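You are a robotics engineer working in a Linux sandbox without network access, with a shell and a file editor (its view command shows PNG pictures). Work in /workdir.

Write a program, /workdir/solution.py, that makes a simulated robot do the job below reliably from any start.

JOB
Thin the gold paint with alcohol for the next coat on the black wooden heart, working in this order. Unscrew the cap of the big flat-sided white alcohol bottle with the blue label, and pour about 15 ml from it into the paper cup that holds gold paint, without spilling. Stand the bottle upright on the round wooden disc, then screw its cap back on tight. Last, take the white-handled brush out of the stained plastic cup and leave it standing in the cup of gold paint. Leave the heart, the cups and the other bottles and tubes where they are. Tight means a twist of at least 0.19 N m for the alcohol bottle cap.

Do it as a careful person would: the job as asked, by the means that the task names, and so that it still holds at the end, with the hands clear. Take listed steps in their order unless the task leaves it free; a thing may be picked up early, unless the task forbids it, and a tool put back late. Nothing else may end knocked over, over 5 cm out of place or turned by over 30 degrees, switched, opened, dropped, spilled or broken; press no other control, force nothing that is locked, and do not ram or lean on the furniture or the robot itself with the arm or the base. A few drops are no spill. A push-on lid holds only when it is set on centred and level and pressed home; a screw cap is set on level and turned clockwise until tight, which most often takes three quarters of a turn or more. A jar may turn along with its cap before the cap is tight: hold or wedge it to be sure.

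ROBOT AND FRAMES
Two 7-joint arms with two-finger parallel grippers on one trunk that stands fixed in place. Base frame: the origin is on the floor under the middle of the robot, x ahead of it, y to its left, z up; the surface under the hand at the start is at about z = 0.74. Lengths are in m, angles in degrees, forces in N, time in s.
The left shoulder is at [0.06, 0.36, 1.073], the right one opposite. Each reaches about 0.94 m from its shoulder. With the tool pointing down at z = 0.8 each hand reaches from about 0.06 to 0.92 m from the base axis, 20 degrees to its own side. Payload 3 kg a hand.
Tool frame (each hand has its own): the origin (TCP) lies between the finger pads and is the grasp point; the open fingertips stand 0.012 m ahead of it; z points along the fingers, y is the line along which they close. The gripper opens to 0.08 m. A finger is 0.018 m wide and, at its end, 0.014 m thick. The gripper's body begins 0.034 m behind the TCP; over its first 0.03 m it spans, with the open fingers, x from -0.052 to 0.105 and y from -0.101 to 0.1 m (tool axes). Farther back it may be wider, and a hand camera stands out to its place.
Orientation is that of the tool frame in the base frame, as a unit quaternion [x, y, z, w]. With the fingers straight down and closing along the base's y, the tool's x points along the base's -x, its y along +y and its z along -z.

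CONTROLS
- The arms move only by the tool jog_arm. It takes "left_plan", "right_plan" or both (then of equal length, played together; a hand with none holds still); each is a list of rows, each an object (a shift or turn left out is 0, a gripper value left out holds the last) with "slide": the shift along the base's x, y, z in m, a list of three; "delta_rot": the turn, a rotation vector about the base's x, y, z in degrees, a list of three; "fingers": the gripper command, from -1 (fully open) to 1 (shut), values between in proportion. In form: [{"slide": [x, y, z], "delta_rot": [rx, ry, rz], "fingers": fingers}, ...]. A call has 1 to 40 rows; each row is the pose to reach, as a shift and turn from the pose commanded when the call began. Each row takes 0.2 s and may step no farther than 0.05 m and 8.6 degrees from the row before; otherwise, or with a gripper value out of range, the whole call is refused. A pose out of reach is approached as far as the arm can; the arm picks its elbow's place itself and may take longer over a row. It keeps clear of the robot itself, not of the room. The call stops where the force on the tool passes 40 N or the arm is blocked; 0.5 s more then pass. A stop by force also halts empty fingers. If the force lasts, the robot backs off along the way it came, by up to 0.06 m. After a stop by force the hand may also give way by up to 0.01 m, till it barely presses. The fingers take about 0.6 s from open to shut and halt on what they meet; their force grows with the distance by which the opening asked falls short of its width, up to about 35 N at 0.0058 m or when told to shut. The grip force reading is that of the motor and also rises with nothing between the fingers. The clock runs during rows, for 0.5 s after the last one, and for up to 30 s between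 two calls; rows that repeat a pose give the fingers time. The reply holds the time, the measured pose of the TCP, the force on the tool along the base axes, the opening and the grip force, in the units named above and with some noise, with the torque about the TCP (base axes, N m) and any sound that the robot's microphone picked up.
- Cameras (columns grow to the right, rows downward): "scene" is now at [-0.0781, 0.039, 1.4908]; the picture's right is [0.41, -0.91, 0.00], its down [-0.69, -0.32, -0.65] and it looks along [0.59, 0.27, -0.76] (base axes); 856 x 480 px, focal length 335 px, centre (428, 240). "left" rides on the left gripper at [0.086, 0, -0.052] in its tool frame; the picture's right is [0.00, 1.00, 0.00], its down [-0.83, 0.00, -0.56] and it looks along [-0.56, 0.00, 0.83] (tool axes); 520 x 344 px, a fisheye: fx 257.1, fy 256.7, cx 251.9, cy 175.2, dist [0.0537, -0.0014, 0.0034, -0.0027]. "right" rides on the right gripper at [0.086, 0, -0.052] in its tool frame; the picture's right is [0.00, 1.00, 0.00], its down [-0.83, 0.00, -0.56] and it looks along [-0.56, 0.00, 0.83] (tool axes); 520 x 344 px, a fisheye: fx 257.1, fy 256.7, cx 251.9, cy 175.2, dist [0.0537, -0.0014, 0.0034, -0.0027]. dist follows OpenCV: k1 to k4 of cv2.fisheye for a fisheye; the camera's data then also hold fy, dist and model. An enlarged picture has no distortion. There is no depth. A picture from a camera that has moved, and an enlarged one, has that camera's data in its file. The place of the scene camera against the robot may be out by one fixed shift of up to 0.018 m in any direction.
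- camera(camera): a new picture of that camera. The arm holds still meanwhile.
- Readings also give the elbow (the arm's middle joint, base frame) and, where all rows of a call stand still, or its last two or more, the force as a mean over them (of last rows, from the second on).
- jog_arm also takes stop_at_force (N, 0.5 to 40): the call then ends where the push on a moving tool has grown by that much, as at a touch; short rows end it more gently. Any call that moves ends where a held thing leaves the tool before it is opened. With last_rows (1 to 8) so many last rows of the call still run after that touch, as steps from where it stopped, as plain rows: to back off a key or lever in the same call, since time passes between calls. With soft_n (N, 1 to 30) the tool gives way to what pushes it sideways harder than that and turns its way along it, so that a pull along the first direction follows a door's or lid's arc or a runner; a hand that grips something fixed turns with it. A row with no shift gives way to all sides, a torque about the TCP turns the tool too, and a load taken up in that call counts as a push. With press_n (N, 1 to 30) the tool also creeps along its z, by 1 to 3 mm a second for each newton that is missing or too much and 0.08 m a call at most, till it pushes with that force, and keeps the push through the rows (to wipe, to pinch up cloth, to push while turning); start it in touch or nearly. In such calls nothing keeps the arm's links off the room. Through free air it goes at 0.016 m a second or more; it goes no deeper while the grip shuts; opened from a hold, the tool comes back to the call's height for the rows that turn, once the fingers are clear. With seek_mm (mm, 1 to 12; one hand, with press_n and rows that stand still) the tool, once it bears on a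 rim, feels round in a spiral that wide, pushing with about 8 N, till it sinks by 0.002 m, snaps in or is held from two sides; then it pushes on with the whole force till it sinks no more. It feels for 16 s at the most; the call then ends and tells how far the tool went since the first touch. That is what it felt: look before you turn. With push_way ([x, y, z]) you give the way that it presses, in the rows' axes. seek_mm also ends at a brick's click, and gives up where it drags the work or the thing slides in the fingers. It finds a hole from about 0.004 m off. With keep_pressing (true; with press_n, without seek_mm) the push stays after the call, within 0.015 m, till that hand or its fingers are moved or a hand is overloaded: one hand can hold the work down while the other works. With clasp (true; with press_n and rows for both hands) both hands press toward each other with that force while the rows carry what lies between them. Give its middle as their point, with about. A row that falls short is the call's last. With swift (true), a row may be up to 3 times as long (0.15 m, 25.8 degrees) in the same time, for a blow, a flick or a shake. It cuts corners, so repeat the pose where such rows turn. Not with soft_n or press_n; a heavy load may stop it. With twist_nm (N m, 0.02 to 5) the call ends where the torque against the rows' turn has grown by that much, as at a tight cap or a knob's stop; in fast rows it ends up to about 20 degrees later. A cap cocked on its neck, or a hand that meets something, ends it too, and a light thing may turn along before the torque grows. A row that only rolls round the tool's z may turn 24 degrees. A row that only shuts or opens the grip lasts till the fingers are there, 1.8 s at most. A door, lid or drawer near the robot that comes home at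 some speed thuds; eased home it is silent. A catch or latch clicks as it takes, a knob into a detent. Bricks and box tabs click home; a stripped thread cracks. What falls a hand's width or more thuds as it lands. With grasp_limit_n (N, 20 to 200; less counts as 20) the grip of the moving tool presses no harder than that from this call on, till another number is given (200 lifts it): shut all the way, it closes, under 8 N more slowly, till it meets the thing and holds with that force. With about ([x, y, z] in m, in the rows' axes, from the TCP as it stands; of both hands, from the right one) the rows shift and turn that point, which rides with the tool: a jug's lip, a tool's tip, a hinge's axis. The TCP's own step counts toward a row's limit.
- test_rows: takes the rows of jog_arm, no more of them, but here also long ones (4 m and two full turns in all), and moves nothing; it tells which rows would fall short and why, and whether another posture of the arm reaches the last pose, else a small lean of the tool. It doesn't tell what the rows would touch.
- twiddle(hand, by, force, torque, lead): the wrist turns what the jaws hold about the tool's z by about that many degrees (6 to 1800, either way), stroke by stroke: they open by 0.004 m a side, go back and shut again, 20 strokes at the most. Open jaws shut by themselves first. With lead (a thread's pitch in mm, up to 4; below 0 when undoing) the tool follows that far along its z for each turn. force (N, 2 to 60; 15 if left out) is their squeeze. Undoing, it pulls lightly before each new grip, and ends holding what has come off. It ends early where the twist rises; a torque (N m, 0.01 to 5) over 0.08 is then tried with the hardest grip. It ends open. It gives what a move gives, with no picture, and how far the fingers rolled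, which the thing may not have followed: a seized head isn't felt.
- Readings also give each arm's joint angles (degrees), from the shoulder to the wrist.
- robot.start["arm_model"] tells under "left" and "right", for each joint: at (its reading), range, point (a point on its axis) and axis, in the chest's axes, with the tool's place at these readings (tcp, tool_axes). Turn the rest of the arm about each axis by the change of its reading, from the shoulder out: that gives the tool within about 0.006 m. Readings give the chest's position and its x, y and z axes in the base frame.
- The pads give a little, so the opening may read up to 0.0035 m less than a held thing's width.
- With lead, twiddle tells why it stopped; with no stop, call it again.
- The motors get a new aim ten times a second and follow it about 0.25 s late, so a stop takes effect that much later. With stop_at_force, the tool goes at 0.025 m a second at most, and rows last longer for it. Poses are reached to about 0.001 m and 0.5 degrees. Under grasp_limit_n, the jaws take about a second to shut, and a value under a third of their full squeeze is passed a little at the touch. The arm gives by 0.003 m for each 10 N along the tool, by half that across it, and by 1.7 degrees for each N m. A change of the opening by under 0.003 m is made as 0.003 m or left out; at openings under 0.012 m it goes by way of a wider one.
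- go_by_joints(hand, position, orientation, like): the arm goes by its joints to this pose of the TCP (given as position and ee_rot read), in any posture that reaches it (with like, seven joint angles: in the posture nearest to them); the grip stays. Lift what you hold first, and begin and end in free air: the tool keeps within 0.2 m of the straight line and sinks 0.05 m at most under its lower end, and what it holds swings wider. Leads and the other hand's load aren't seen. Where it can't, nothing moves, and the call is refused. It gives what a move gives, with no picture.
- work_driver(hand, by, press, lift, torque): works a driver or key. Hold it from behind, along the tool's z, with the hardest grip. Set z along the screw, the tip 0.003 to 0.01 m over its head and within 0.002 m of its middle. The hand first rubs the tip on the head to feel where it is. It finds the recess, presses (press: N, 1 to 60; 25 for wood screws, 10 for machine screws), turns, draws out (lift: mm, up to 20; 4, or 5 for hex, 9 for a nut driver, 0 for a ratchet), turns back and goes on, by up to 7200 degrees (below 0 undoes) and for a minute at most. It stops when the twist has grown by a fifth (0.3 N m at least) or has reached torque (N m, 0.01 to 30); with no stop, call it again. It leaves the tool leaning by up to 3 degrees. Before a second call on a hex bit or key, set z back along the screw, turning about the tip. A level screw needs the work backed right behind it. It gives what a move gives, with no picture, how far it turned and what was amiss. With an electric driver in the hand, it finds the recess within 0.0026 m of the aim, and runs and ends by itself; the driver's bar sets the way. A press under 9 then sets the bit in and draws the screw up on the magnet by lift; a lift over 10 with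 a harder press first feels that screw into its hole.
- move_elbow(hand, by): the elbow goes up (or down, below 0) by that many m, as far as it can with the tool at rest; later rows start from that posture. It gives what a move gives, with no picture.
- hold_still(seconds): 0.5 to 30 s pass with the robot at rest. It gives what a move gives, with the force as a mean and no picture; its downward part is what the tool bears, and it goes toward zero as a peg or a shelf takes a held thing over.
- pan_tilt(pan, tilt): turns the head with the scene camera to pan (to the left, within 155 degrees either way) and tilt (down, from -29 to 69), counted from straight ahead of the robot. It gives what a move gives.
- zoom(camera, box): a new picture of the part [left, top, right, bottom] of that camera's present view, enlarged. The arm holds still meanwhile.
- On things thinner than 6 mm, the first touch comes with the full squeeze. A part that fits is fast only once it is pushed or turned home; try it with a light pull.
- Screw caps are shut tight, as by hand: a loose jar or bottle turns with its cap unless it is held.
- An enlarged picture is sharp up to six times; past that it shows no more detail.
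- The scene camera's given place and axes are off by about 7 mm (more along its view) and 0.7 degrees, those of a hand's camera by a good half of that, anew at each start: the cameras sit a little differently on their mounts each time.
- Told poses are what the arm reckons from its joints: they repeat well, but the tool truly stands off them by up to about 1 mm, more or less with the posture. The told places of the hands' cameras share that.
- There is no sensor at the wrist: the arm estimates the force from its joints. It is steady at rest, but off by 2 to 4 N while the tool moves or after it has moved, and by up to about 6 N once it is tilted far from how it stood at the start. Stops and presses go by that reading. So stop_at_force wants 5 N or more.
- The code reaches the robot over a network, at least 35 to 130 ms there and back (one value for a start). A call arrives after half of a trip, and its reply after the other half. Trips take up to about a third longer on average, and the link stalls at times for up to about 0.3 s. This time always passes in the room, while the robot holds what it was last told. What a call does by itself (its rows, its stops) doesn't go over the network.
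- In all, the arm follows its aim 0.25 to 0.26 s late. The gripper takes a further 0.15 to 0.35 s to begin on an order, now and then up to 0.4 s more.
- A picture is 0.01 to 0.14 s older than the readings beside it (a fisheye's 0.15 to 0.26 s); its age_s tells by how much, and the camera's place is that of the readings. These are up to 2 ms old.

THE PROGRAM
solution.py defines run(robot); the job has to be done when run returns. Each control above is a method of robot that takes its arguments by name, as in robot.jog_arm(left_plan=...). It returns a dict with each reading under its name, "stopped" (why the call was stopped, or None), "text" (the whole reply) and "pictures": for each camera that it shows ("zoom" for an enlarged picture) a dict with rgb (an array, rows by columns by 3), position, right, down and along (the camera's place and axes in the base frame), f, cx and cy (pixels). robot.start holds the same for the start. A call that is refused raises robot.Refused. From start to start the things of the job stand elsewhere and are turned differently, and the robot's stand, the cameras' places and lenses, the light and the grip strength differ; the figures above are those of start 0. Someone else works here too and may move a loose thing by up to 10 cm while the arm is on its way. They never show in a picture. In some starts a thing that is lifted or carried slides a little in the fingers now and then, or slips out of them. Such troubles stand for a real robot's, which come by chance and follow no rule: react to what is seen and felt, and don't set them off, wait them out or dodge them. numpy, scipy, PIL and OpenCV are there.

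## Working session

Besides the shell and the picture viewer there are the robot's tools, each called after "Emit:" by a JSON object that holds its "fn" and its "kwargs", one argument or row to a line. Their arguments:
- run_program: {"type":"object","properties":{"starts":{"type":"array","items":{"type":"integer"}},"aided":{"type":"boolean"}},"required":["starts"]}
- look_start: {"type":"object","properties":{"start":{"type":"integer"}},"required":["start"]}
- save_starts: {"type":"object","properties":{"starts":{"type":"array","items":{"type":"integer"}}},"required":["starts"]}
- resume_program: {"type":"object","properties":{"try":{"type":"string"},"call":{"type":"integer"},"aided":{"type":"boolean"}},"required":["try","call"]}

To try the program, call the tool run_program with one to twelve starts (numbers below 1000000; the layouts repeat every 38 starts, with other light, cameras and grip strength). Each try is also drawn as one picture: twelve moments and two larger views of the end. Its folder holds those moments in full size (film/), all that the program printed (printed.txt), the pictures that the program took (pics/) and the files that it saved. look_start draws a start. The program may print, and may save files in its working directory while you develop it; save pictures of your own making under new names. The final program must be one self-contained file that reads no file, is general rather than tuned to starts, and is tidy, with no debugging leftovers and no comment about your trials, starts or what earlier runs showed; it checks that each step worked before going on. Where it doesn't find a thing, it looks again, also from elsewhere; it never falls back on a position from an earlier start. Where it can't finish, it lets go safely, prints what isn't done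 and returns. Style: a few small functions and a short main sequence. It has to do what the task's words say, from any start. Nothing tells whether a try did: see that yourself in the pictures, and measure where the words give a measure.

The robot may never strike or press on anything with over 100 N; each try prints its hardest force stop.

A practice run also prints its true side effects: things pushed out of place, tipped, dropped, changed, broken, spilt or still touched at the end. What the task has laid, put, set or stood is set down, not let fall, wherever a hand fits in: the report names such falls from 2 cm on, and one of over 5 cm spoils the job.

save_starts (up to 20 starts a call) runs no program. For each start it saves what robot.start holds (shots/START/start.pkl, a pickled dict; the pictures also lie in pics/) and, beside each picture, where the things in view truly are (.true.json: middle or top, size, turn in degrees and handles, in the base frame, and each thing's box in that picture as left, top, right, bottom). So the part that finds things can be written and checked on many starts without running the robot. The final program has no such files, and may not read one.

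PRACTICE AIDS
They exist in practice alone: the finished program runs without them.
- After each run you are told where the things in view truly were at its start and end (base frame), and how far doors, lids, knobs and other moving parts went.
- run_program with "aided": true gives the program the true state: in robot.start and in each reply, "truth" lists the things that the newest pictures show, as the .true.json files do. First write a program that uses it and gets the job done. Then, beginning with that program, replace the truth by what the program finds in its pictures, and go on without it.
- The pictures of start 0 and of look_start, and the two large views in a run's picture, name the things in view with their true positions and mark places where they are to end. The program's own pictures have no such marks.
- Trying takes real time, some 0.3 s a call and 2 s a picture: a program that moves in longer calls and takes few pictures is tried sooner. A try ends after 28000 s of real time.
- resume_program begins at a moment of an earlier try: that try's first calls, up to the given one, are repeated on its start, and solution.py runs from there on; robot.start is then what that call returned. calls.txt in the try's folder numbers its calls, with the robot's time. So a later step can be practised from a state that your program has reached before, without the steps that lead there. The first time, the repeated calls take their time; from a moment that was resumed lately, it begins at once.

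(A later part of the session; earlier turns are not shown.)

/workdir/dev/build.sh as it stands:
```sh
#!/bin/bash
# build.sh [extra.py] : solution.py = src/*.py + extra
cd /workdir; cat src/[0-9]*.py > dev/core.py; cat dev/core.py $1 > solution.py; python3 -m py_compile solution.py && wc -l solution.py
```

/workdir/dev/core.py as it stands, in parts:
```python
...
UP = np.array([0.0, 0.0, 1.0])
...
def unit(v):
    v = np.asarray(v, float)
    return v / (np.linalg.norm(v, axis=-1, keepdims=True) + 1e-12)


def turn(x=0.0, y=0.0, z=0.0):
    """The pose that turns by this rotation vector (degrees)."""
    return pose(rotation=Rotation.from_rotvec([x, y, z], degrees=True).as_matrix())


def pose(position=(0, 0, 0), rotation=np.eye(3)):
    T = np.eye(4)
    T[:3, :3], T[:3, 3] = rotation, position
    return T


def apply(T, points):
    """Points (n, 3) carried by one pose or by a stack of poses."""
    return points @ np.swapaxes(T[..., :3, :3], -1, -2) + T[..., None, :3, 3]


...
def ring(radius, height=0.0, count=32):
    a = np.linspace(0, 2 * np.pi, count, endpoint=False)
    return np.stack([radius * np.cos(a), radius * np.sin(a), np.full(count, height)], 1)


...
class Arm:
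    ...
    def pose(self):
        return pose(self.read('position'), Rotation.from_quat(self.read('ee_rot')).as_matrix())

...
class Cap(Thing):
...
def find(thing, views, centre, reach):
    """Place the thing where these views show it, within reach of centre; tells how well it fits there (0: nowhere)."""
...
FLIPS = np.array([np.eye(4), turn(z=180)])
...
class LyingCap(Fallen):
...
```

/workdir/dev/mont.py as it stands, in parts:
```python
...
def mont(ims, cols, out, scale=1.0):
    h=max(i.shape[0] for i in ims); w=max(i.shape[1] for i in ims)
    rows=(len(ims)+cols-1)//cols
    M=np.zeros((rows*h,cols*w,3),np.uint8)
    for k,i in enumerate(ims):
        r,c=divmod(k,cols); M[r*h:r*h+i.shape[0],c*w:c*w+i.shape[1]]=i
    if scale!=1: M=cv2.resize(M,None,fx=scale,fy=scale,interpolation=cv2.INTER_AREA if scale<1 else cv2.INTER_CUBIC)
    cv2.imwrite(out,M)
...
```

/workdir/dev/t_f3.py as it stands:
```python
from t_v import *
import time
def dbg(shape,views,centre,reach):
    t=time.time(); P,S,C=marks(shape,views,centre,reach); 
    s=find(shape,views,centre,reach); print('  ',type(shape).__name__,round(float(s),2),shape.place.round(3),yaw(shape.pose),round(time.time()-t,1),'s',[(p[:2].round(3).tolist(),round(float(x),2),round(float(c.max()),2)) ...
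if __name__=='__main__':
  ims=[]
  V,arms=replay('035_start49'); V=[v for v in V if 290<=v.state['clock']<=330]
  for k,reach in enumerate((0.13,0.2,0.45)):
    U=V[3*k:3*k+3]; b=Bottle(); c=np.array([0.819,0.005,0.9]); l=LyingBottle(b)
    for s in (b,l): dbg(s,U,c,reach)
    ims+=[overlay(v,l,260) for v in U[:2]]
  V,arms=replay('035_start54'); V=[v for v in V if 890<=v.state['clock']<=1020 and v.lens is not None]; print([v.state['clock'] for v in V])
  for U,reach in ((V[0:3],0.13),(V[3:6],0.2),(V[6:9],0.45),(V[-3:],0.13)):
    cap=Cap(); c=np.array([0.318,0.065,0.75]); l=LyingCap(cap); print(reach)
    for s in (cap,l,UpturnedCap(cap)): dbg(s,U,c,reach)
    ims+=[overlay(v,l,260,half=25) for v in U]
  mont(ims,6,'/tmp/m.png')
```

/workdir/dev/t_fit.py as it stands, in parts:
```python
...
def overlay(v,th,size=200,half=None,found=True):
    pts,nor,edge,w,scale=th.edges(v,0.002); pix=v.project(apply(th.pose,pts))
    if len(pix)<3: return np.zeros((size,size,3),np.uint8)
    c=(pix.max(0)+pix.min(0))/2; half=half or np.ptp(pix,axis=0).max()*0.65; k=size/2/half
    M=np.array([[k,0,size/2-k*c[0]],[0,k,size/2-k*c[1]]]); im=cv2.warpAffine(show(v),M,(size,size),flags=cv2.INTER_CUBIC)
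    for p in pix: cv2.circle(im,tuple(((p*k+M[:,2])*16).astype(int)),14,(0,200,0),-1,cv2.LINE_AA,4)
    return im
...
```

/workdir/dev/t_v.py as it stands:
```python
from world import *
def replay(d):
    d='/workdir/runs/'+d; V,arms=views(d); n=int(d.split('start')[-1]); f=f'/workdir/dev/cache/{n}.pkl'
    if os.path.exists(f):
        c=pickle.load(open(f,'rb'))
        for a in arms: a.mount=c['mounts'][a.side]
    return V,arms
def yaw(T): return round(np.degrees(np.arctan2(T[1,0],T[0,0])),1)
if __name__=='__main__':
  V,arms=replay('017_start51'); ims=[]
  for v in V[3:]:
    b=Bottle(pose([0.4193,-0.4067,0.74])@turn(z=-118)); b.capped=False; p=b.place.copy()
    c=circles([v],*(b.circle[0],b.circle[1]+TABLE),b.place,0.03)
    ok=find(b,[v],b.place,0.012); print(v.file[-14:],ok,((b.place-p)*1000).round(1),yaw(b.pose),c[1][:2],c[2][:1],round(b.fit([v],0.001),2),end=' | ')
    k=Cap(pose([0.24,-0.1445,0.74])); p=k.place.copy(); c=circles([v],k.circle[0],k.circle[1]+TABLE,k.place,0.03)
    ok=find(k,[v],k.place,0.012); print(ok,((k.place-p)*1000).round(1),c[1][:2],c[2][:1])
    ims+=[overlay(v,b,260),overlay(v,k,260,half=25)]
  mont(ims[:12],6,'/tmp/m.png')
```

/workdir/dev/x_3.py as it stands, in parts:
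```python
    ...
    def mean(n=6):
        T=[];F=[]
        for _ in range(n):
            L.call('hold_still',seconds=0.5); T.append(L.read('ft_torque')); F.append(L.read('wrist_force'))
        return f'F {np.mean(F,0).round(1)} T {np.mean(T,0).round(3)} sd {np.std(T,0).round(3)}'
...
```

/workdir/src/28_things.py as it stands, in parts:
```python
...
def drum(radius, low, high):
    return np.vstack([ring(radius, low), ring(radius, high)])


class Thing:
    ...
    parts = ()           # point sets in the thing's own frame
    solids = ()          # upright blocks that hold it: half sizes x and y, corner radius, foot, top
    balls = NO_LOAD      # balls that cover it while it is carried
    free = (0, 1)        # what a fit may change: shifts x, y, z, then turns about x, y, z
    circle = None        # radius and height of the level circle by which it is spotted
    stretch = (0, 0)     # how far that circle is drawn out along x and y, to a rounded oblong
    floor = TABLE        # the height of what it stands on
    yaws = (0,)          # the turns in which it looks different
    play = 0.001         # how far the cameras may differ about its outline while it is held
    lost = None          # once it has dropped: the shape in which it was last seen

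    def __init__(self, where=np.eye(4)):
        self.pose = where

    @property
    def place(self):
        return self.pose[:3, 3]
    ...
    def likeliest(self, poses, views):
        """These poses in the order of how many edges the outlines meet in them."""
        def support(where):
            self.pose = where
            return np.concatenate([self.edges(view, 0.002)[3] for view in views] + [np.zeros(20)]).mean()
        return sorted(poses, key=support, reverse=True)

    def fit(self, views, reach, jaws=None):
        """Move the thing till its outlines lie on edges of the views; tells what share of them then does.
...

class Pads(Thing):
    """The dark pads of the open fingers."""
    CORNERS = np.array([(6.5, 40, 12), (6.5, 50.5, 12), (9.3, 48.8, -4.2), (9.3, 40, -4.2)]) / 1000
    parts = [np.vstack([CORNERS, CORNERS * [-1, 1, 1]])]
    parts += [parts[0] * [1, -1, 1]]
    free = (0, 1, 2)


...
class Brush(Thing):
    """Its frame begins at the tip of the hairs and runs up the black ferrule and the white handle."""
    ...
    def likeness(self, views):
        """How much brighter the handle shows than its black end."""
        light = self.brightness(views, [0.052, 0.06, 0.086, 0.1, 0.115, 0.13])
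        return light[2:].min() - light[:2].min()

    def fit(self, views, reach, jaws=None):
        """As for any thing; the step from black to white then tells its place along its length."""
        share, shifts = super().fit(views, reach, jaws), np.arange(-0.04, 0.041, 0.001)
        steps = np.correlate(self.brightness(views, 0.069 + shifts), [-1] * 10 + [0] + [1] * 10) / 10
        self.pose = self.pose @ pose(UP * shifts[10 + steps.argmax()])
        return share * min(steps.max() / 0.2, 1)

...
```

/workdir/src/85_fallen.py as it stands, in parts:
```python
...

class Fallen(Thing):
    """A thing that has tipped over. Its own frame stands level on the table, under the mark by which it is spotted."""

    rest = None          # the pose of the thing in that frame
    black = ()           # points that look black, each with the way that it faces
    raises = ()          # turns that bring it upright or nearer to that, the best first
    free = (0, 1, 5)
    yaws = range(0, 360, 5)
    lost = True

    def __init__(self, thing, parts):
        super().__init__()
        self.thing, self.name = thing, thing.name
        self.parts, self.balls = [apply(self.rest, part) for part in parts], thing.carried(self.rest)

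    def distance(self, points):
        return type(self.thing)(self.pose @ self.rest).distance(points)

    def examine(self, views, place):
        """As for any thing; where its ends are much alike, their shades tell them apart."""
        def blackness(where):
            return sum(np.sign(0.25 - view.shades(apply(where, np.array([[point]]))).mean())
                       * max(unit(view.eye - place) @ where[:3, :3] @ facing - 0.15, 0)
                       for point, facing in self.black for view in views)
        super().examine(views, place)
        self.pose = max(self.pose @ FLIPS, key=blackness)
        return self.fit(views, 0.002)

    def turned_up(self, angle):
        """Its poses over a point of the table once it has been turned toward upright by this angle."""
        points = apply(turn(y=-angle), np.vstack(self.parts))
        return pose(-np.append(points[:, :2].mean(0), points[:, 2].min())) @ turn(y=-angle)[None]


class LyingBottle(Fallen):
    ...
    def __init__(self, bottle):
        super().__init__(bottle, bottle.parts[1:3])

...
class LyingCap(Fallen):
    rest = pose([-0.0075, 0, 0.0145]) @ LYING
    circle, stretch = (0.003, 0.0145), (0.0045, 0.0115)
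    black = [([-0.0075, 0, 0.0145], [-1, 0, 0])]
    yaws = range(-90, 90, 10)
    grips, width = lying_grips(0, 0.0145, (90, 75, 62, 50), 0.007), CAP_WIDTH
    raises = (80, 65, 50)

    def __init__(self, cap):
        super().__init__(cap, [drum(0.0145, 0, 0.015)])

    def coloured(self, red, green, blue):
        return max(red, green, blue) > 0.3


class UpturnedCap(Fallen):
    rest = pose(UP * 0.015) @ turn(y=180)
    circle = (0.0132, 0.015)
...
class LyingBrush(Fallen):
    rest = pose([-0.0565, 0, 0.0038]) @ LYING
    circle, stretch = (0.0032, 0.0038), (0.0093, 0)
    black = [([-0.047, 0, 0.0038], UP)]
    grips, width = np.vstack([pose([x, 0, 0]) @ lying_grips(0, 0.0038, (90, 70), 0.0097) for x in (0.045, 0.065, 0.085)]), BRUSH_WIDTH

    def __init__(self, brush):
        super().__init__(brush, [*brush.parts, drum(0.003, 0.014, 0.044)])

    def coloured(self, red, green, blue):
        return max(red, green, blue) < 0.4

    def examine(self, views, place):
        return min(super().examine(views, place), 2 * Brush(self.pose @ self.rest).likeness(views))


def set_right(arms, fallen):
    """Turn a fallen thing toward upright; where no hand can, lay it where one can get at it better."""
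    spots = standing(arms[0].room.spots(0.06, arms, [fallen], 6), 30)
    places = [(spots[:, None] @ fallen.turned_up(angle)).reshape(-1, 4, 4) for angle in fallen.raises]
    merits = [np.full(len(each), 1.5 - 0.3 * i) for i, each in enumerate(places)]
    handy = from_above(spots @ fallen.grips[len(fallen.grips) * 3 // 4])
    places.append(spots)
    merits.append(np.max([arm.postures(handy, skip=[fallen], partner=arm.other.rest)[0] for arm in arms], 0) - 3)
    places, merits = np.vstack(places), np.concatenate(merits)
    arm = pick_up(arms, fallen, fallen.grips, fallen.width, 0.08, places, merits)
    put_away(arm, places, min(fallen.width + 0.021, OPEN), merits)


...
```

```bash
cd /workdir; dev/build.sh >/dev/null; cat > dev/t_f7.py <<'E'
from t_f3 import *
V,arms=replay('037_start63'); V=[v for v in V if 300<=v.state['clock']<=770]
print([(round(v.state['clock']),v.arm.side[0],'F' if v.lens is not None else 'z') for v in V])
cap=Cap(); l=LyingCap(cap)
U=[v for v in V if v.state['clock']<=318]; dbg(l,U,np.array([0.52,-0.36,0.75]),0.2)
P0=l.pose.copy(); ims=[overlay(v,l,260,half=25) for v in U[-2:]]
ts=sorted({round(v.state['clock']) for v in V})
for t in ts:
    U=[v for v in V if round(v.state['clock'])==t]
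    if np.linalg.norm(U[0].eye-l.place)<0.2:
        l.pose=P0.copy(); print(t,(U[0].eye-P0[:3,3]).round(3),end=' '); dbg(l,U,l.place,0.012); ims+=[overlay(v,l,260,half=25) for v in U[-1:]]
mont(ims[:12],6,'/tmp/m.png')
E
/tmp/py t_f7.py
```

```text
[(305, 'r', 'F'), (305, 'r', 'z'), (308, 'r', 'F'), (308, 'r', 'z'), (313, 'r', 'F'), (313, 'r', 'z'), (330, 'r', 'F'), (330, 'r', 'z'), (335, 'r', 'F'), (335, 'r', 'z'), (338, 'r', 'F'), (338, 'r', 'z'), (342, 'r', 'F'), (342, 'r', 'z'), (353, 'r', 'F'), (353, 'r', 'z'), (357, 'r', 'F'), (357, 'r', 'z'), (360, 'r', 'F'), (360, 'r', 'z'), (364, 'r', 'F'), (364, 'r', 'z'), (376, 'r', 'F'), (376, 'r', 'z'), (382, 'r', 'F'), (382, 'r', 'z'), (385, 'r', 'F'), (385, 'r', 'z'), (390, 'r', 'F'), (390, 'r', 'z'), (402, 'r', 'F'), (402, 'r', 'z'), (409, 'r', 'F'), (409, 'r', 'z'), (412, 'r', 'F'), (412, 'r', 'z'), (416, 'r', 'F'), (416, 'r', 'z'), (432, 'r', 'F'), (432, 'r', 'z'), (435, 'r', 'F'), (435, 'r', 'z'), (438, 'r', 'F'), (438, 'r', 'z'), (455, 'r', 'F'), (455, 'r', 'z'), (459, 'r', 'F'), (459, 'r', 'z'), (462, 'r', 'F'), (462, 'r', 'z'), (466, 'r', 'F'), (466, 'r', 'z'), (476, 'r', 'F'), (476, 'r', 'z'), (479, 'r', 'F'), (479, 'r', 'z'), (484, 'r', 'F'), (484, 'r', 'z'), (492, 'r', 'F'), (492, 'r', 'z'), (495, 'r', 'F'), (495, 'r', 'z'), (500, 'r', 'F'), (500, 'r', 'z'), (513, 'r', 'F'), (513, 'r', 'z'), (521, 'r', 'F'), (521, 'r', 'z'), (526, 'r', 'F'), (526, 'r', 'z'), (534, 'r', 'F'), (534, 'r', 'z'), (546, 'r', 'F'), (546, 'r', 'z'), (550, 'r', 'F'), (550, 'r', 'z'), (555, 'r', 'F'), (555, 'r', 'z'), (566, 'r', 'F'), (566, 'r', 'z'), (569, 'r', 'F'), (569, 'r', 'z'), (572, 'r', 'F'), (572, 'r', 'z'), (577, 'r', 'F'), (577, 'r', 'z'), (588, 'r', 'F'), (588, 'r', 'z'), (593, 'r', 'F'), (593, 'r', 'z'), (598, 'r', 'F'), (598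, 'r', 'z'), (610, 'r', 'F'), (610, 'r', 'z'), (616, 'r', 'F'), (616, 'r', 'z'), (619, 'r', 'F'), (619, 'r', 'z'), (623, 'r', 'F'), (623, 'r', 'z'), (636, 'r', 'F'), (636, 'r', 'z'), (640, 'r', 'F'), (640, 'r', 'z'), (644, 'r', 'F'), (644, 'r', 'z'), (661, 'r', 'F'), (661, 'r', 'z'), (664, 'r', 'F'), (664, 'r', 'z'), (668, 'r', 'F'), (668, 'r', 'z'), (671, 'r', 'F'), (671, 'r', 'z'), (680, 'r', 'F'), (680, 'r', 'z'), (683, 'r', 'F'), (683, 'r', 'z'), (686, 'r', 'F'), (686, 'r', 'z'), (699, 'r', 'F'), (699, 'r', 'z'), (706, 'r', 'F'), (706, 'r', 'z'), (708, 'r', 'F'), (708, 'r', 'z'), (714, 'r', 'F'), (714, 'r', 'z'), (722, 'r', 'F'), (722, 'r', 'z'), (727, 'r', 'F'), (727, 'r', 'z'), (730, 'r', 'F'), (730, 'r', 'z'), (733, 'r', 'F'), (733, 'r', 'z'), (744, 'r', 'F'), (744, 'r', 'z'), (748, 'r', 'F'), (748, 'r', 'z'), (752, 'r', 'F'), (752, 'r', 'z'), (765, 'r', 'F'), (765, 'r', 'z')]Traceback (most recent call last):
  File "/workdir/dev/t_f7.py", line 5, in <module>
    U=[v for v in V if v.state['clock']<=318]; dbg(l,U,np.array([0.52,-0.36,0.75]),0.2)
                                               ~~~^^^^^^^^^^^^^^^^^^^^^^^^^^^^^^^^^^^^^
  File "/workdir/dev/t_f3.py", line 5, in dbg
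    s=find(shape,views,centre,reach); print('  ',type(shape).__name__,round(float(s),2),shape.place.round(3),yaw(shape.pose),round(time.time()-t,1),'s',[(p[:2].round(3).tolist(),round(float(x),2),round(float(c.max()),2)) for p,x,c in zip(P,S,C) if shape.coloured(*c) and np.linalg.norm((p-centre)[:2])<reach][:4])
  File "/workdir/dev/core.py", line 1044, in find
    and (close or thing.coloured(*colour) and (not thing.lost or views[0].arm.room.bare(place)))]
                                                                 ^^^^^^^^^^^^^^^^^^^^^^
AttributeError: 'NoneType' object has no attribute 'bare'
```

```bash
cd /workdir; cat > dev/t_f7.py <<'E'
from t_f3 import *
V,arms=replay('037_start63'); V=[v for v in V if 300<=v.state['clock']<=770]
class R: bare=staticmethod(lambda p:True)
for v in V: v.arm.room=R
cap=Cap(); l=LyingCap(cap)
U=[v for v in V if v.state['clock']<=318]; dbg(l,U,np.array([0.52,-0.46,0.75]),0.06)
P0=l.pose.copy(); ims=[overlay(v,l,260,half=25) for v in U[-2:]]
ts=sorted({round(v.state['clock']) for v in V})
for t in ts:
    U=[v for v in V if round(v.state['clock'])==t]
    if np.linalg.norm(U[0].eye-l.place)<0.2:
        l.pose=P0.copy(); print(t,(U[0].eye-P0[:3,3]).round(3),end=' '); dbg(l,U,l.place,0.012); ims+=[overlay(v,l,260,half=25) for v in U[-1:]]
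mont(ims[:12],6,'/tmp/m.png')
E
/tmp/py t_f7.py
```

```text
   LyingCap 0.66 [ 0.508 -0.471  0.74 ] 40.4 0.9 s [([0.506, -0.474], 0.36, 1.04), ([0.498, -0.428], 0.32, 0.65), ([0.528, -0.452], 0.27, 0.96), ([0.48, -0.434], 0.19, 1.01)]
330 [-0.021 -0.019  0.172]    LyingCap 0.44 [ 0.508 -0.472  0.74 ] -144.9 0.3 s [([0.51, -0.473], 0.42, 1.09)]
353 [-0.022 -0.02   0.172]    LyingCap 0.35 [ 0.509 -0.47   0.74 ] -159.4 0.3 s [([0.51, -0.471], 0.42, 1.07)]
376 [-0.076 -0.066  0.084]    LyingCap 0.67 [ 0.507 -0.473  0.74 ] -138.1 0.3 s [([0.504, -0.475], 0.48, 0.52)]
402 [-0.076 -0.068  0.084]    LyingCap 0.47 [ 0.506 -0.474  0.74 ] -172.1 0.3 s [([0.504, -0.475], 0.49, 0.52)]
455 [-0.022 -0.021  0.172]    LyingCap 0.34 [ 0.509 -0.47   0.74 ] -157.5 0.4 s [([0.51, -0.471], 0.42, 1.07)]
513 [0.018 0.034 0.172]    LyingCap 0.84 [ 0.508 -0.472  0.74 ] 40.8 0.4 s [([0.508, -0.473], 0.47, 1.1)]
566 [-0.022 -0.02   0.172]    LyingCap 0.37 [ 0.509 -0.471  0.74 ] -152.2 0.4 s [([0.51, -0.471], 0.43, 1.07)]
610 [-0.075 -0.069  0.084]    LyingCap 0.5 [ 0.507 -0.474  0.74 ] -164.9 0.4 s [([0.504, -0.475], 0.52, 0.52)]
661 [-0.022 -0.02   0.171]    LyingCap 0.38 [ 0.509 -0.471  0.74 ] -151.8 0.4 s [([0.51, -0.471], 0.43, 1.07)]
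699 [-0.075 -0.069  0.084]    LyingCap 0.66 [ 0.507 -0.473  0.74 ] -138.1 0.4 s [([0.504, -0.475], 0.52, 0.52)]
722 [-0.022 -0.02   0.171]    LyingCap 0.37 [ 0.509 -0.471  0.74 ] -154.9 0.4 s [([0.51, -0.471], 0.42, 1.07)]
765 [0.018 0.033 0.172]    LyingCap 0.84 [ 0.508 -0.472  0.74 ] 40.6 0.4 s [([0.506, -0.473], 0.47, 1.09)]
```

View /tmp/m.png

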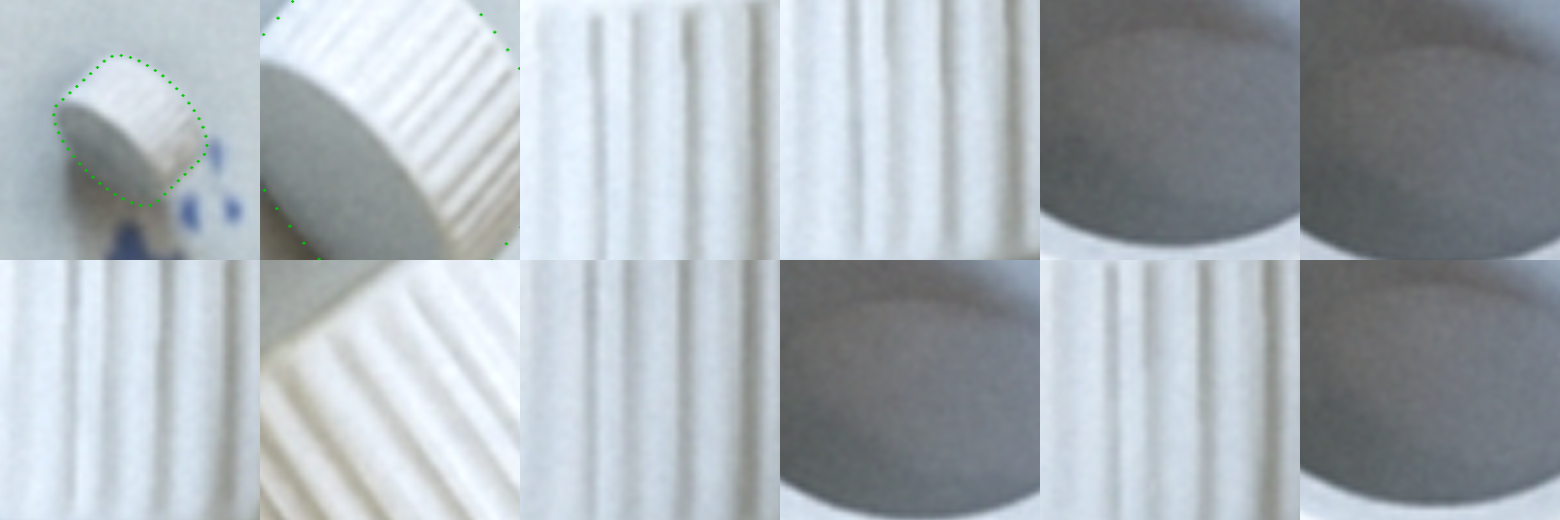

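```bash
cd /workdir; sed -i 's/ims+=\[overlay(v,l,260,half=25) for v in U\[-1:\]\]/ims+=[overlay(v,l,260,half=130) for v in U[-1:]]/; s/ims=\[overlay(v,l,260,half=25) for v in U\[-2:\]\]/ims=[overlay(v,l,260,half=60) for v in U[1::2]]/' dev/t_f7.py; /tmp/py t_f7.py >/dev/null; grep -n "def overlay" -A12 dev/world.py
```

```text
(no output)
```

View /tmp/m.png

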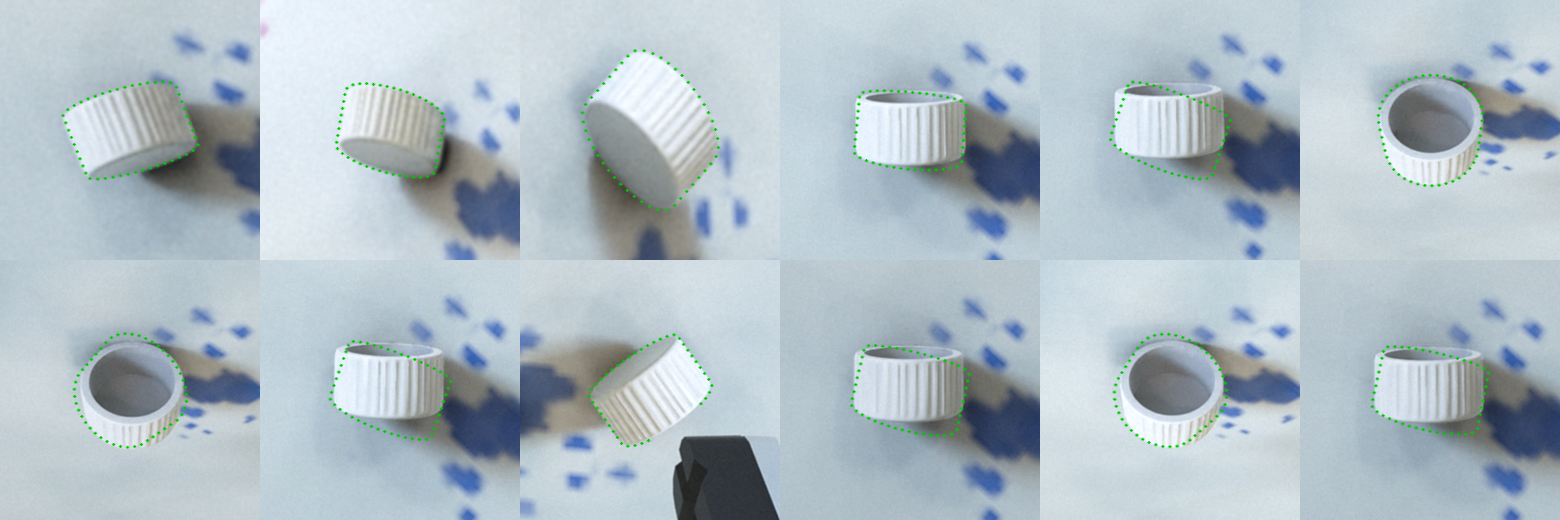

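```bash
cd /workdir; cat > /tmp/e.py <<'E'
import sys; sys.path.insert(0,'/tmp'); from sub import *
cut('28_things.py','    def examine(self, views, place):\n        """Fit the thing','class Pads','''    def examine(self, views, place):
        """Fit the thing to the views, standing near this place; tells how well it fits."""
        heading, fits = np.degrees(np.arctan2(self.pose[1, 0], self.pose[0, 0])), []
        for self.pose in self.likeliest([pose(place) @ turn(z=heading + yaw) for yaw in self.yaws], views)[:self.guesses]:
            fits.append((self.fit(views, 0.004), self.pose))
        share, self.pose = max(fits, key=lambda fit: fit[0])
        return share


''')
sub('28_things.py',"    play = 0.001 ","    guesses = 1          # how many of those are fitted\n    play = 0.001 ")
sub('85_fallen.py',"    black = ()           # points that look black, each with the way that it faces\n","")
sub('85_fallen.py',"    yaws = range(0, 360, 5)\n","    yaws, guesses = range(0, 360, 5), 6\n")
cut('85_fallen.py','    def examine(self, views, place):\n        """As for any thing; where','    def turned_up','''    def sense(self, where, views):
        """How much its shades speak for this pose rather than for the one turned end for end."""
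        return 0

    def examine(self, views, place):
        share = super().examine(views, place)
        self.pose = max(self.pose @ FLIPS, key=lambda where: self.sense(where, views))
        return share

''')
sub('85_fallen.py',"    black = [([-0.0075, 0, 0.0145], [-1, 0, 0])]\n","")
sub('85_fallen.py','''        super().__init__(cap, [drum(0.0145, 0, 0.015)])

    def coloured(self, red, green, blue):
        return max(red, green, blue) > 0.3
''','''        super().__init__(cap, [drum(0.0145, 0, 0.015)])

    def coloured(self, red, green, blue):
        return max(red, green, blue) > 0.3

    def sense(self, where, views):
        return hollowness(where @ self.rest, views)
''')
sub('85_fallen.py','''class Fallen(Thing):''','''def hollowness(cap, views):
    """How far the views show a bright rim round a darker hollow at the open end of a cap in this pose."""
    rings = apply(cap, np.array([ring(radius) for radius in (0.008, 0.0125, 0.0133, 0.014)]))
    shades = np.array([view.shades(rings).mean(2) for view in views])
    contrast = np.median(1 - shades[:, 0] / (shades[:, 1:].max(1) + 0.01), 1)
    return (contrast - 0.14) @ [max(unit(cap[:3, 3] - view.eye) @ cap[:3, 2] - 0.1, 0) for view in views]


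class Fallen(Thing):''')
sub('85_fallen.py',"    black = [([-0.047, 0, 0.0038], UP)]\n","")
cut('85_fallen.py','    def examine(self, views, place):\n        return min(super().examine(views, place), 2 * Brush','def set_right','''    def sense(self, where, views):
        return Brush(where @ self.rest).likeness(views)

    def examine(self, views, place):
        return min(super().examine(views, place), 2 * self.sense(self.pose, views))


''')
E
python3 /tmp/e.py; dev/build.sh; cat >> dev/t_f7.py <<'E'
for t in ts:
    U=[v for v in V if round(v.state['clock'])==t]; print(t,[[round(float(hollowness(P@l.rest,[v])),2) for P in P0@FLIPS] for v in U],end=' ')
print()
# searches
import itertools
S=[[305,308,313],[335,338,342],[459,462,466],[476,479,484],[492,495,500],[521,526,534],[569,572,577],[664,668,671],[727,730,733],[744,748,752]]
for s in S:
    U=[v for v in V if round(v.state['clock']) in s]; l=LyingCap(cap); print(s[0],end=''); dbg(l,U,P0[:3,3],0.13)
    for sh in (Cap(),UpturnedCap(cap)):
        r=find(sh,U,P0[:3,3],0.13)
        if r: print('      ',type(sh).__name__,round(r,2),sh.place)
E
/tmp/py t_f7.py | cut -c1-1500
```

```text
1998 solution.py
   LyingCap 0.66 [ 0.508 -0.471  0.74 ] 40.4 1.5 s [([0.506, -0.474], 0.36, 1.04), ([0.498, -0.428], 0.32, 0.65), ([0.528, -0.452], 0.27, 0.96), ([0.48, -0.434], 0.19, 1.01)]
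330 [-0.021 -0.019  0.172]    LyingCap 0.53 [ 0.51  -0.471  0.74 ] -139.6 0.4 s [([0.51, -0.471], 0.42, 1.07)]
353 [-0.022 -0.02   0.172]    LyingCap 0.63 [ 0.508 -0.472  0.74 ] 44.6 0.4 s [([0.51, -0.471], 0.43, 1.07)]
376 [-0.076 -0.066  0.084]    LyingCap 0.63 [ 0.507 -0.473  0.74 ] 42.1 0.4 s [([0.504, -0.475], 0.49, 0.52)]
402 [-0.076 -0.067  0.084]    LyingCap 0.56 [ 0.507 -0.473  0.74 ] 39.5 0.4 s [([0.504, -0.475], 0.5, 0.52)]
455 [-0.022 -0.021  0.172]    LyingCap 0.63 [ 0.508 -0.472  0.74 ] 44.8 0.4 s [([0.51, -0.471], 0.43, 1.07)]
513 [0.018 0.035 0.172]    LyingCap 0.83 [ 0.508 -0.472  0.74 ] 41.9 0.4 s [([0.508, -0.473], 0.47, 1.1)]
566 [-0.022 -0.02   0.172]    LyingCap 0.65 [ 0.508 -0.472  0.74 ] -136.4 0.4 s [([0.51, -0.471], 0.44, 1.07)]
610 [-0.075 -0.069  0.084]    LyingCap 0.58 [ 0.507 -0.473  0.74 ] 40.3 0.4 s [([0.504, -0.475], 0.51, 0.52)]
661 [-0.022 -0.02   0.171]    LyingCap 0.58 [ 0.508 -0.472  0.74 ] 44.3 0.4 s [([0.51, -0.471], 0.44, 1.07)]
699 [-0.075 -0.069  0.084]    LyingCap 0.59 [ 0.507 -0.473  0.74 ] 39.9 0.4 s [([0.504, -0.475], 0.52, 0.52)]
722 [-0.022 -0.02   0.171]    LyingCap 0.6 [ 0.508 -0.472  0.74 ] 43.5 0.4 s [([0.51, -0.471], 0.43, 1.07)]
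765 [0.018 0.033 0.172]    LyingCap 0.8 [ 0.508 -0.472  0.74 ] 42.1 0.4 s [([0.506, -0.473], 0.47, 1.09)]
305 [[0.0, -0.0], [0.0, -0.01]] 308 [[0.0, -0.0], [0.0, -0.01]] 313 [[0.0, 0.01], [0.0, -0.02]] 330 [[-0.0, 0.0], [-0.0, 0.0]] 335 [[0.0, 0.0], [0.0, 0.0]] 338 [[0.0, -0.01], [0.0, -0.02]] 342 [[0.0, 0.0], [0.01, 0.0]] 353 [[-0.0, 0.0], [-0.0, 0.0]] 357 [[0.0, 0.0], [0.0, 0.0]] 360 [[0.0, 0.0], [0.0, -0.03]] 364 [[0.0, 0.0], [0.03, 0.0]] 376 [[0.29, 0.0], [0.21, 0.0]] 382 [[0.0, 0.0], [0.0, 0.0]] 385 [[0.0, -0.0], [0.0, -0.02]] 390 [[0.01, 0.0], [0.03, 0.0]] 402 [[0.3, 0.0], [0.22, 0.0]] 409 [[0.0, 0.0], [0.01, 0.0]] 412 [[0.0, -0.0], [0.0, -0.0]] 416 [[0.0, 0.0], [0.0, -0.03]] 432 [[0.0, 0.0], [0.0, 0.0]] 435 [[0.0, -0.0], [0.0, -0.0]] 438 [[0.0, 0.01], [0.0, -0.02]] 455 [[-0.0, 0.0], [-0.0, 0.0]] 459 [[0.0, 0.0], [0.0, 0.0]] 462 [[0.0, 0.0], [0.0, -0.02]] 466 [[0.01, 0.0], [0.03, 0.0]] 476 [[-0.01, 0.0], [-0.0, 0.0]] 479 [[0.0, -0.0], [0.0, -0.0]] 484 [[-0.0, 0.0], [0.01, 0.0]] 492 [[-0.01, 0.0], [-0.01, 0.0]] 495 [[0.0, 0.0], [0.0, 0.0]] 500 [[-0.01, 0.0], [-0.01, 0.0]] 513 [[0.0, -0.0], [0.0, -0.01]] 521 [[0.0, 0.0], [0.0, 0.0]] 526 [[0.0, 0.0], [0.02, 0.0]] 534 [[0.0, 0.0], [0.0, -0.01]] 546 [[0.0, 0.0], [0.0, 0.0]] 550 [[0.0, -0.0], [0.0, -0.0]] 555 [[0.0, 0.0], [0.0, 0.0]] 566 [[-0.0, 0.0], [-0.0, 0.0]] 569 [[0.0, 0.0], [0.0, 0.0]] 572 [[0.02, 0.0], [0.03, 0.0]] 577 [[0.0, -0.0], [0.0, -0.01]] 588 [[-0.01, 0.0], [-0.0, 0.0]] 593 [[0.0, 0.0], [0.01, 0.0]] 598 [[0.0, -0.0], [0.0, -0.0]] 610 [[0.3, 0.0], [0.21, 0.0]] 616 [[0.0, 0.0], [0.0, 0.0]] 619 [[0.0, 0.01], [0.0, -0
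305   LyingCap 0.66 [ 0.508 -0.471  0.74 ] 40.5 2.7 s [([0.506, -0.473], 0.35, 1.03), ([0.502, -0.439], 0.32, 0.55), ([0.498, -0.427], 0.32, 0.66), ([0.542, -0.559], 0.31, 0.95)]
335   LyingCap 0.67 [ 0.508 -0.472  0.74 ] 41.5 3.0 s [([0.544, -0.567], 0.39, 0.93), ([0.5, -0.441], 0.36, 0.6), ([0.454, -0.565], 0.34, 0.76), ([0.454, -0.553], 0.34, 0.8)]
459   LyingCap 0.0 [0. 0. 0.] 0.0 2.0 s [([0.542, -0.567], 0.35, 0.92), ([0.5, -0.441], 0.33, 0.58), ([0.452, -0.565], 0.33, 0.77), ([0.528, -0.457], 0.25, 0.93)]
476   LyingCap 0.69 [ 0.508 -0.472  0.74 ] 40.7 1.9 s [([0.5, -0.441], 0.44, 0.63), ([0.542, -0.569], 0.42, 0.91), ([0.452, -0.553], 0.38, 0.79), ([0.51, -0.471], 0.37, 1.09)]
       Cap 0.35 [ 0.5067 -0.4739  0.74  ]
492   LyingCap 0.48 [ 0.497 -0.439  0.74 ] -176.6 2.2 s [([0.498, -0.439], 0.46, 0.67), ([0.54, -0.565], 0.43, 0.92), ([0.448, -0.549], 0.36, 0.83), ([0.448, -0.567], 0.34, 0.73)]
       Cap 0.38 [ 0.5067 -0.4743  0.74  ]
521   LyingCap 0.0 [0. 0. 0.] 0.0 1.9 s [([0.452, -0.549], 0.33, 0.84), ([0.542, -0.571], 0.3, 0.89), ([0.498, -0.443], 0.3, 0.66), ([0.45, -0.565], 0.28, 0.78)]
       Cap 0.36 [ 0.5085 -0.4729  0.74  ]
569   LyingCap 0.0 [0. 0. 0.] 0.0 2.3 s [([0.504, -0.477], 0.31, 0.93), ([0.498, -0.443], 0.31, 0.64), ([0.542, -0.573], 0.29, 0.9), ([0.45, -0.567], 0.28, 0.78)]
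664   LyingCap 0.0 [0. 0. 0.] 0.0 2.0 s [([0.498, -0.443], 0.32, 0.6), ([0.542, -0.571], 0.3, 0.92), ([0.45, -0.567], 0.3, 0.76), ([0.504, -0.477], 0.29, 0.93)]
727   LyingCap 0.0 [0. 0. 0.] 0.0 2.5 s [([0.454, -0.545], 0.33, 0.82), ([0.454, -0.565], 0.33, 0.78), ([0.544, -0.561], 0.33, 0.95), ([0.516, -0.457], 0.32, 0.56)]
744   LyingCap 0.71 [ 0.508 -0.472  0.74 ] 41.7 1.9 s [([0.498, -0.443], 0.47, 0.64), ([0.542, -0.573], 0.39, 0.9), ([0.45, -0.569], 0.37, 0.72), ([0.452, -0.551], 0.34, 0.83)]
       Cap 0.36 [ 0.5082 -0.472   0.74  ]
```

```bash
cd /workdir; grep -ho "search [^;]*;" runs/03[3-7]*/printed.txt | grep -v "LyingCap" | cut -c1-150 | head -30; cat dev/t_f5.py
```

```text
search LyingBrus:0.63 (1) t=70 -> LyingBrush err 1 at [0.401, -0.015, 0.744] tilt 90;
search LyingBott:0.41 (1) t=212 -> LyingBottle err 1 at [0.31, -0.14, 0.765] tilt 90;
search Bottle:0.57 (1) t=277 -> Bottle err 1 at [0.28, -0.095, 0.823] tilt 0;
search LyingBott:0.41 (1) t=337 -> LyingBottle err 15 at [0.462, -0.151, 0.765] tilt 90;
search LyingBott:0.45 (1) t=370 -> LyingBottle err 1 at [0.462, -0.151, 0.765] tilt 90;
search Bottle:0.41 (1) t=431 -> Bottle err 0 at [0.276, 0.144, 0.823] tilt 0;
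search LyingBrus:0.51 (1) t=65 -> LyingBrush err 2 at [0.341, 0.014, 0.744] tilt 90;
search LyingBott:0.35 (1) t=203 -> LyingBottle err 2 at [0.414, 0.013, 0.765] tilt 90;
search Bottle:0.57 (1) t=271 -> Bottle err 1 at [0.264, 0.066, 0.823] tilt 0;
search LyingBott:0.63 (1) t=331 -> LyingBottle err 1 at [0.539, 0.097, 0.765] tilt 90;
search LyingBott:0.64 (1) t=386 -> LyingBottle err 1 at [0.447, -0.442, 0.765] tilt 90;
search Bottle:0.59 (1) t=448 -> Bottle err 0 at [0.372, -0.372, 0.823] tilt 0;
from t_f3 import *
from t_snap import restore
ims=[]
def setroom(arms,run):
    a,things=restore(run,1)
    for x in arms: x.room=a[0].room
V,arms=replay('035_start49'); setroom(arms,'035_start49'); V=[v for v in V if 290<=v.state['clock']<=330]
for k,reach in enumerate((0.13,0.2,0.45)):
    U=V[3*k:3*k+3]; b=Bottle(); b.lost=True; c=np.array([0.819,0.005,0.9]); l=LyingBottle(b)
    for s in (b,l): dbg(s,U,c,reach)
    ims+=[overlay(v,l,260) for v in U[:2]]
V,arms=replay('035_start54'); setroom(arms,'035_start54'); V=[v for v in V if 890<=v.state['clock']<=1020 and v.lens is not None]
for U,reach in ((V[0:3],0.13),(V[0:3],0.45),(V[3:6],0.2),(V[7:10],0.45),(V[-3:],0.45)):
    cap=Cap(); cap.lost=True; c=np.array([0.318,0.065,0.75]); l=LyingCap(cap); print(reach)
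    for s in (cap,l,UpturnedCap(cap),LyingBrush(Brush())): dbg(s,U,c,reach)
mont(ims,6,'/tmp/m.png')
```

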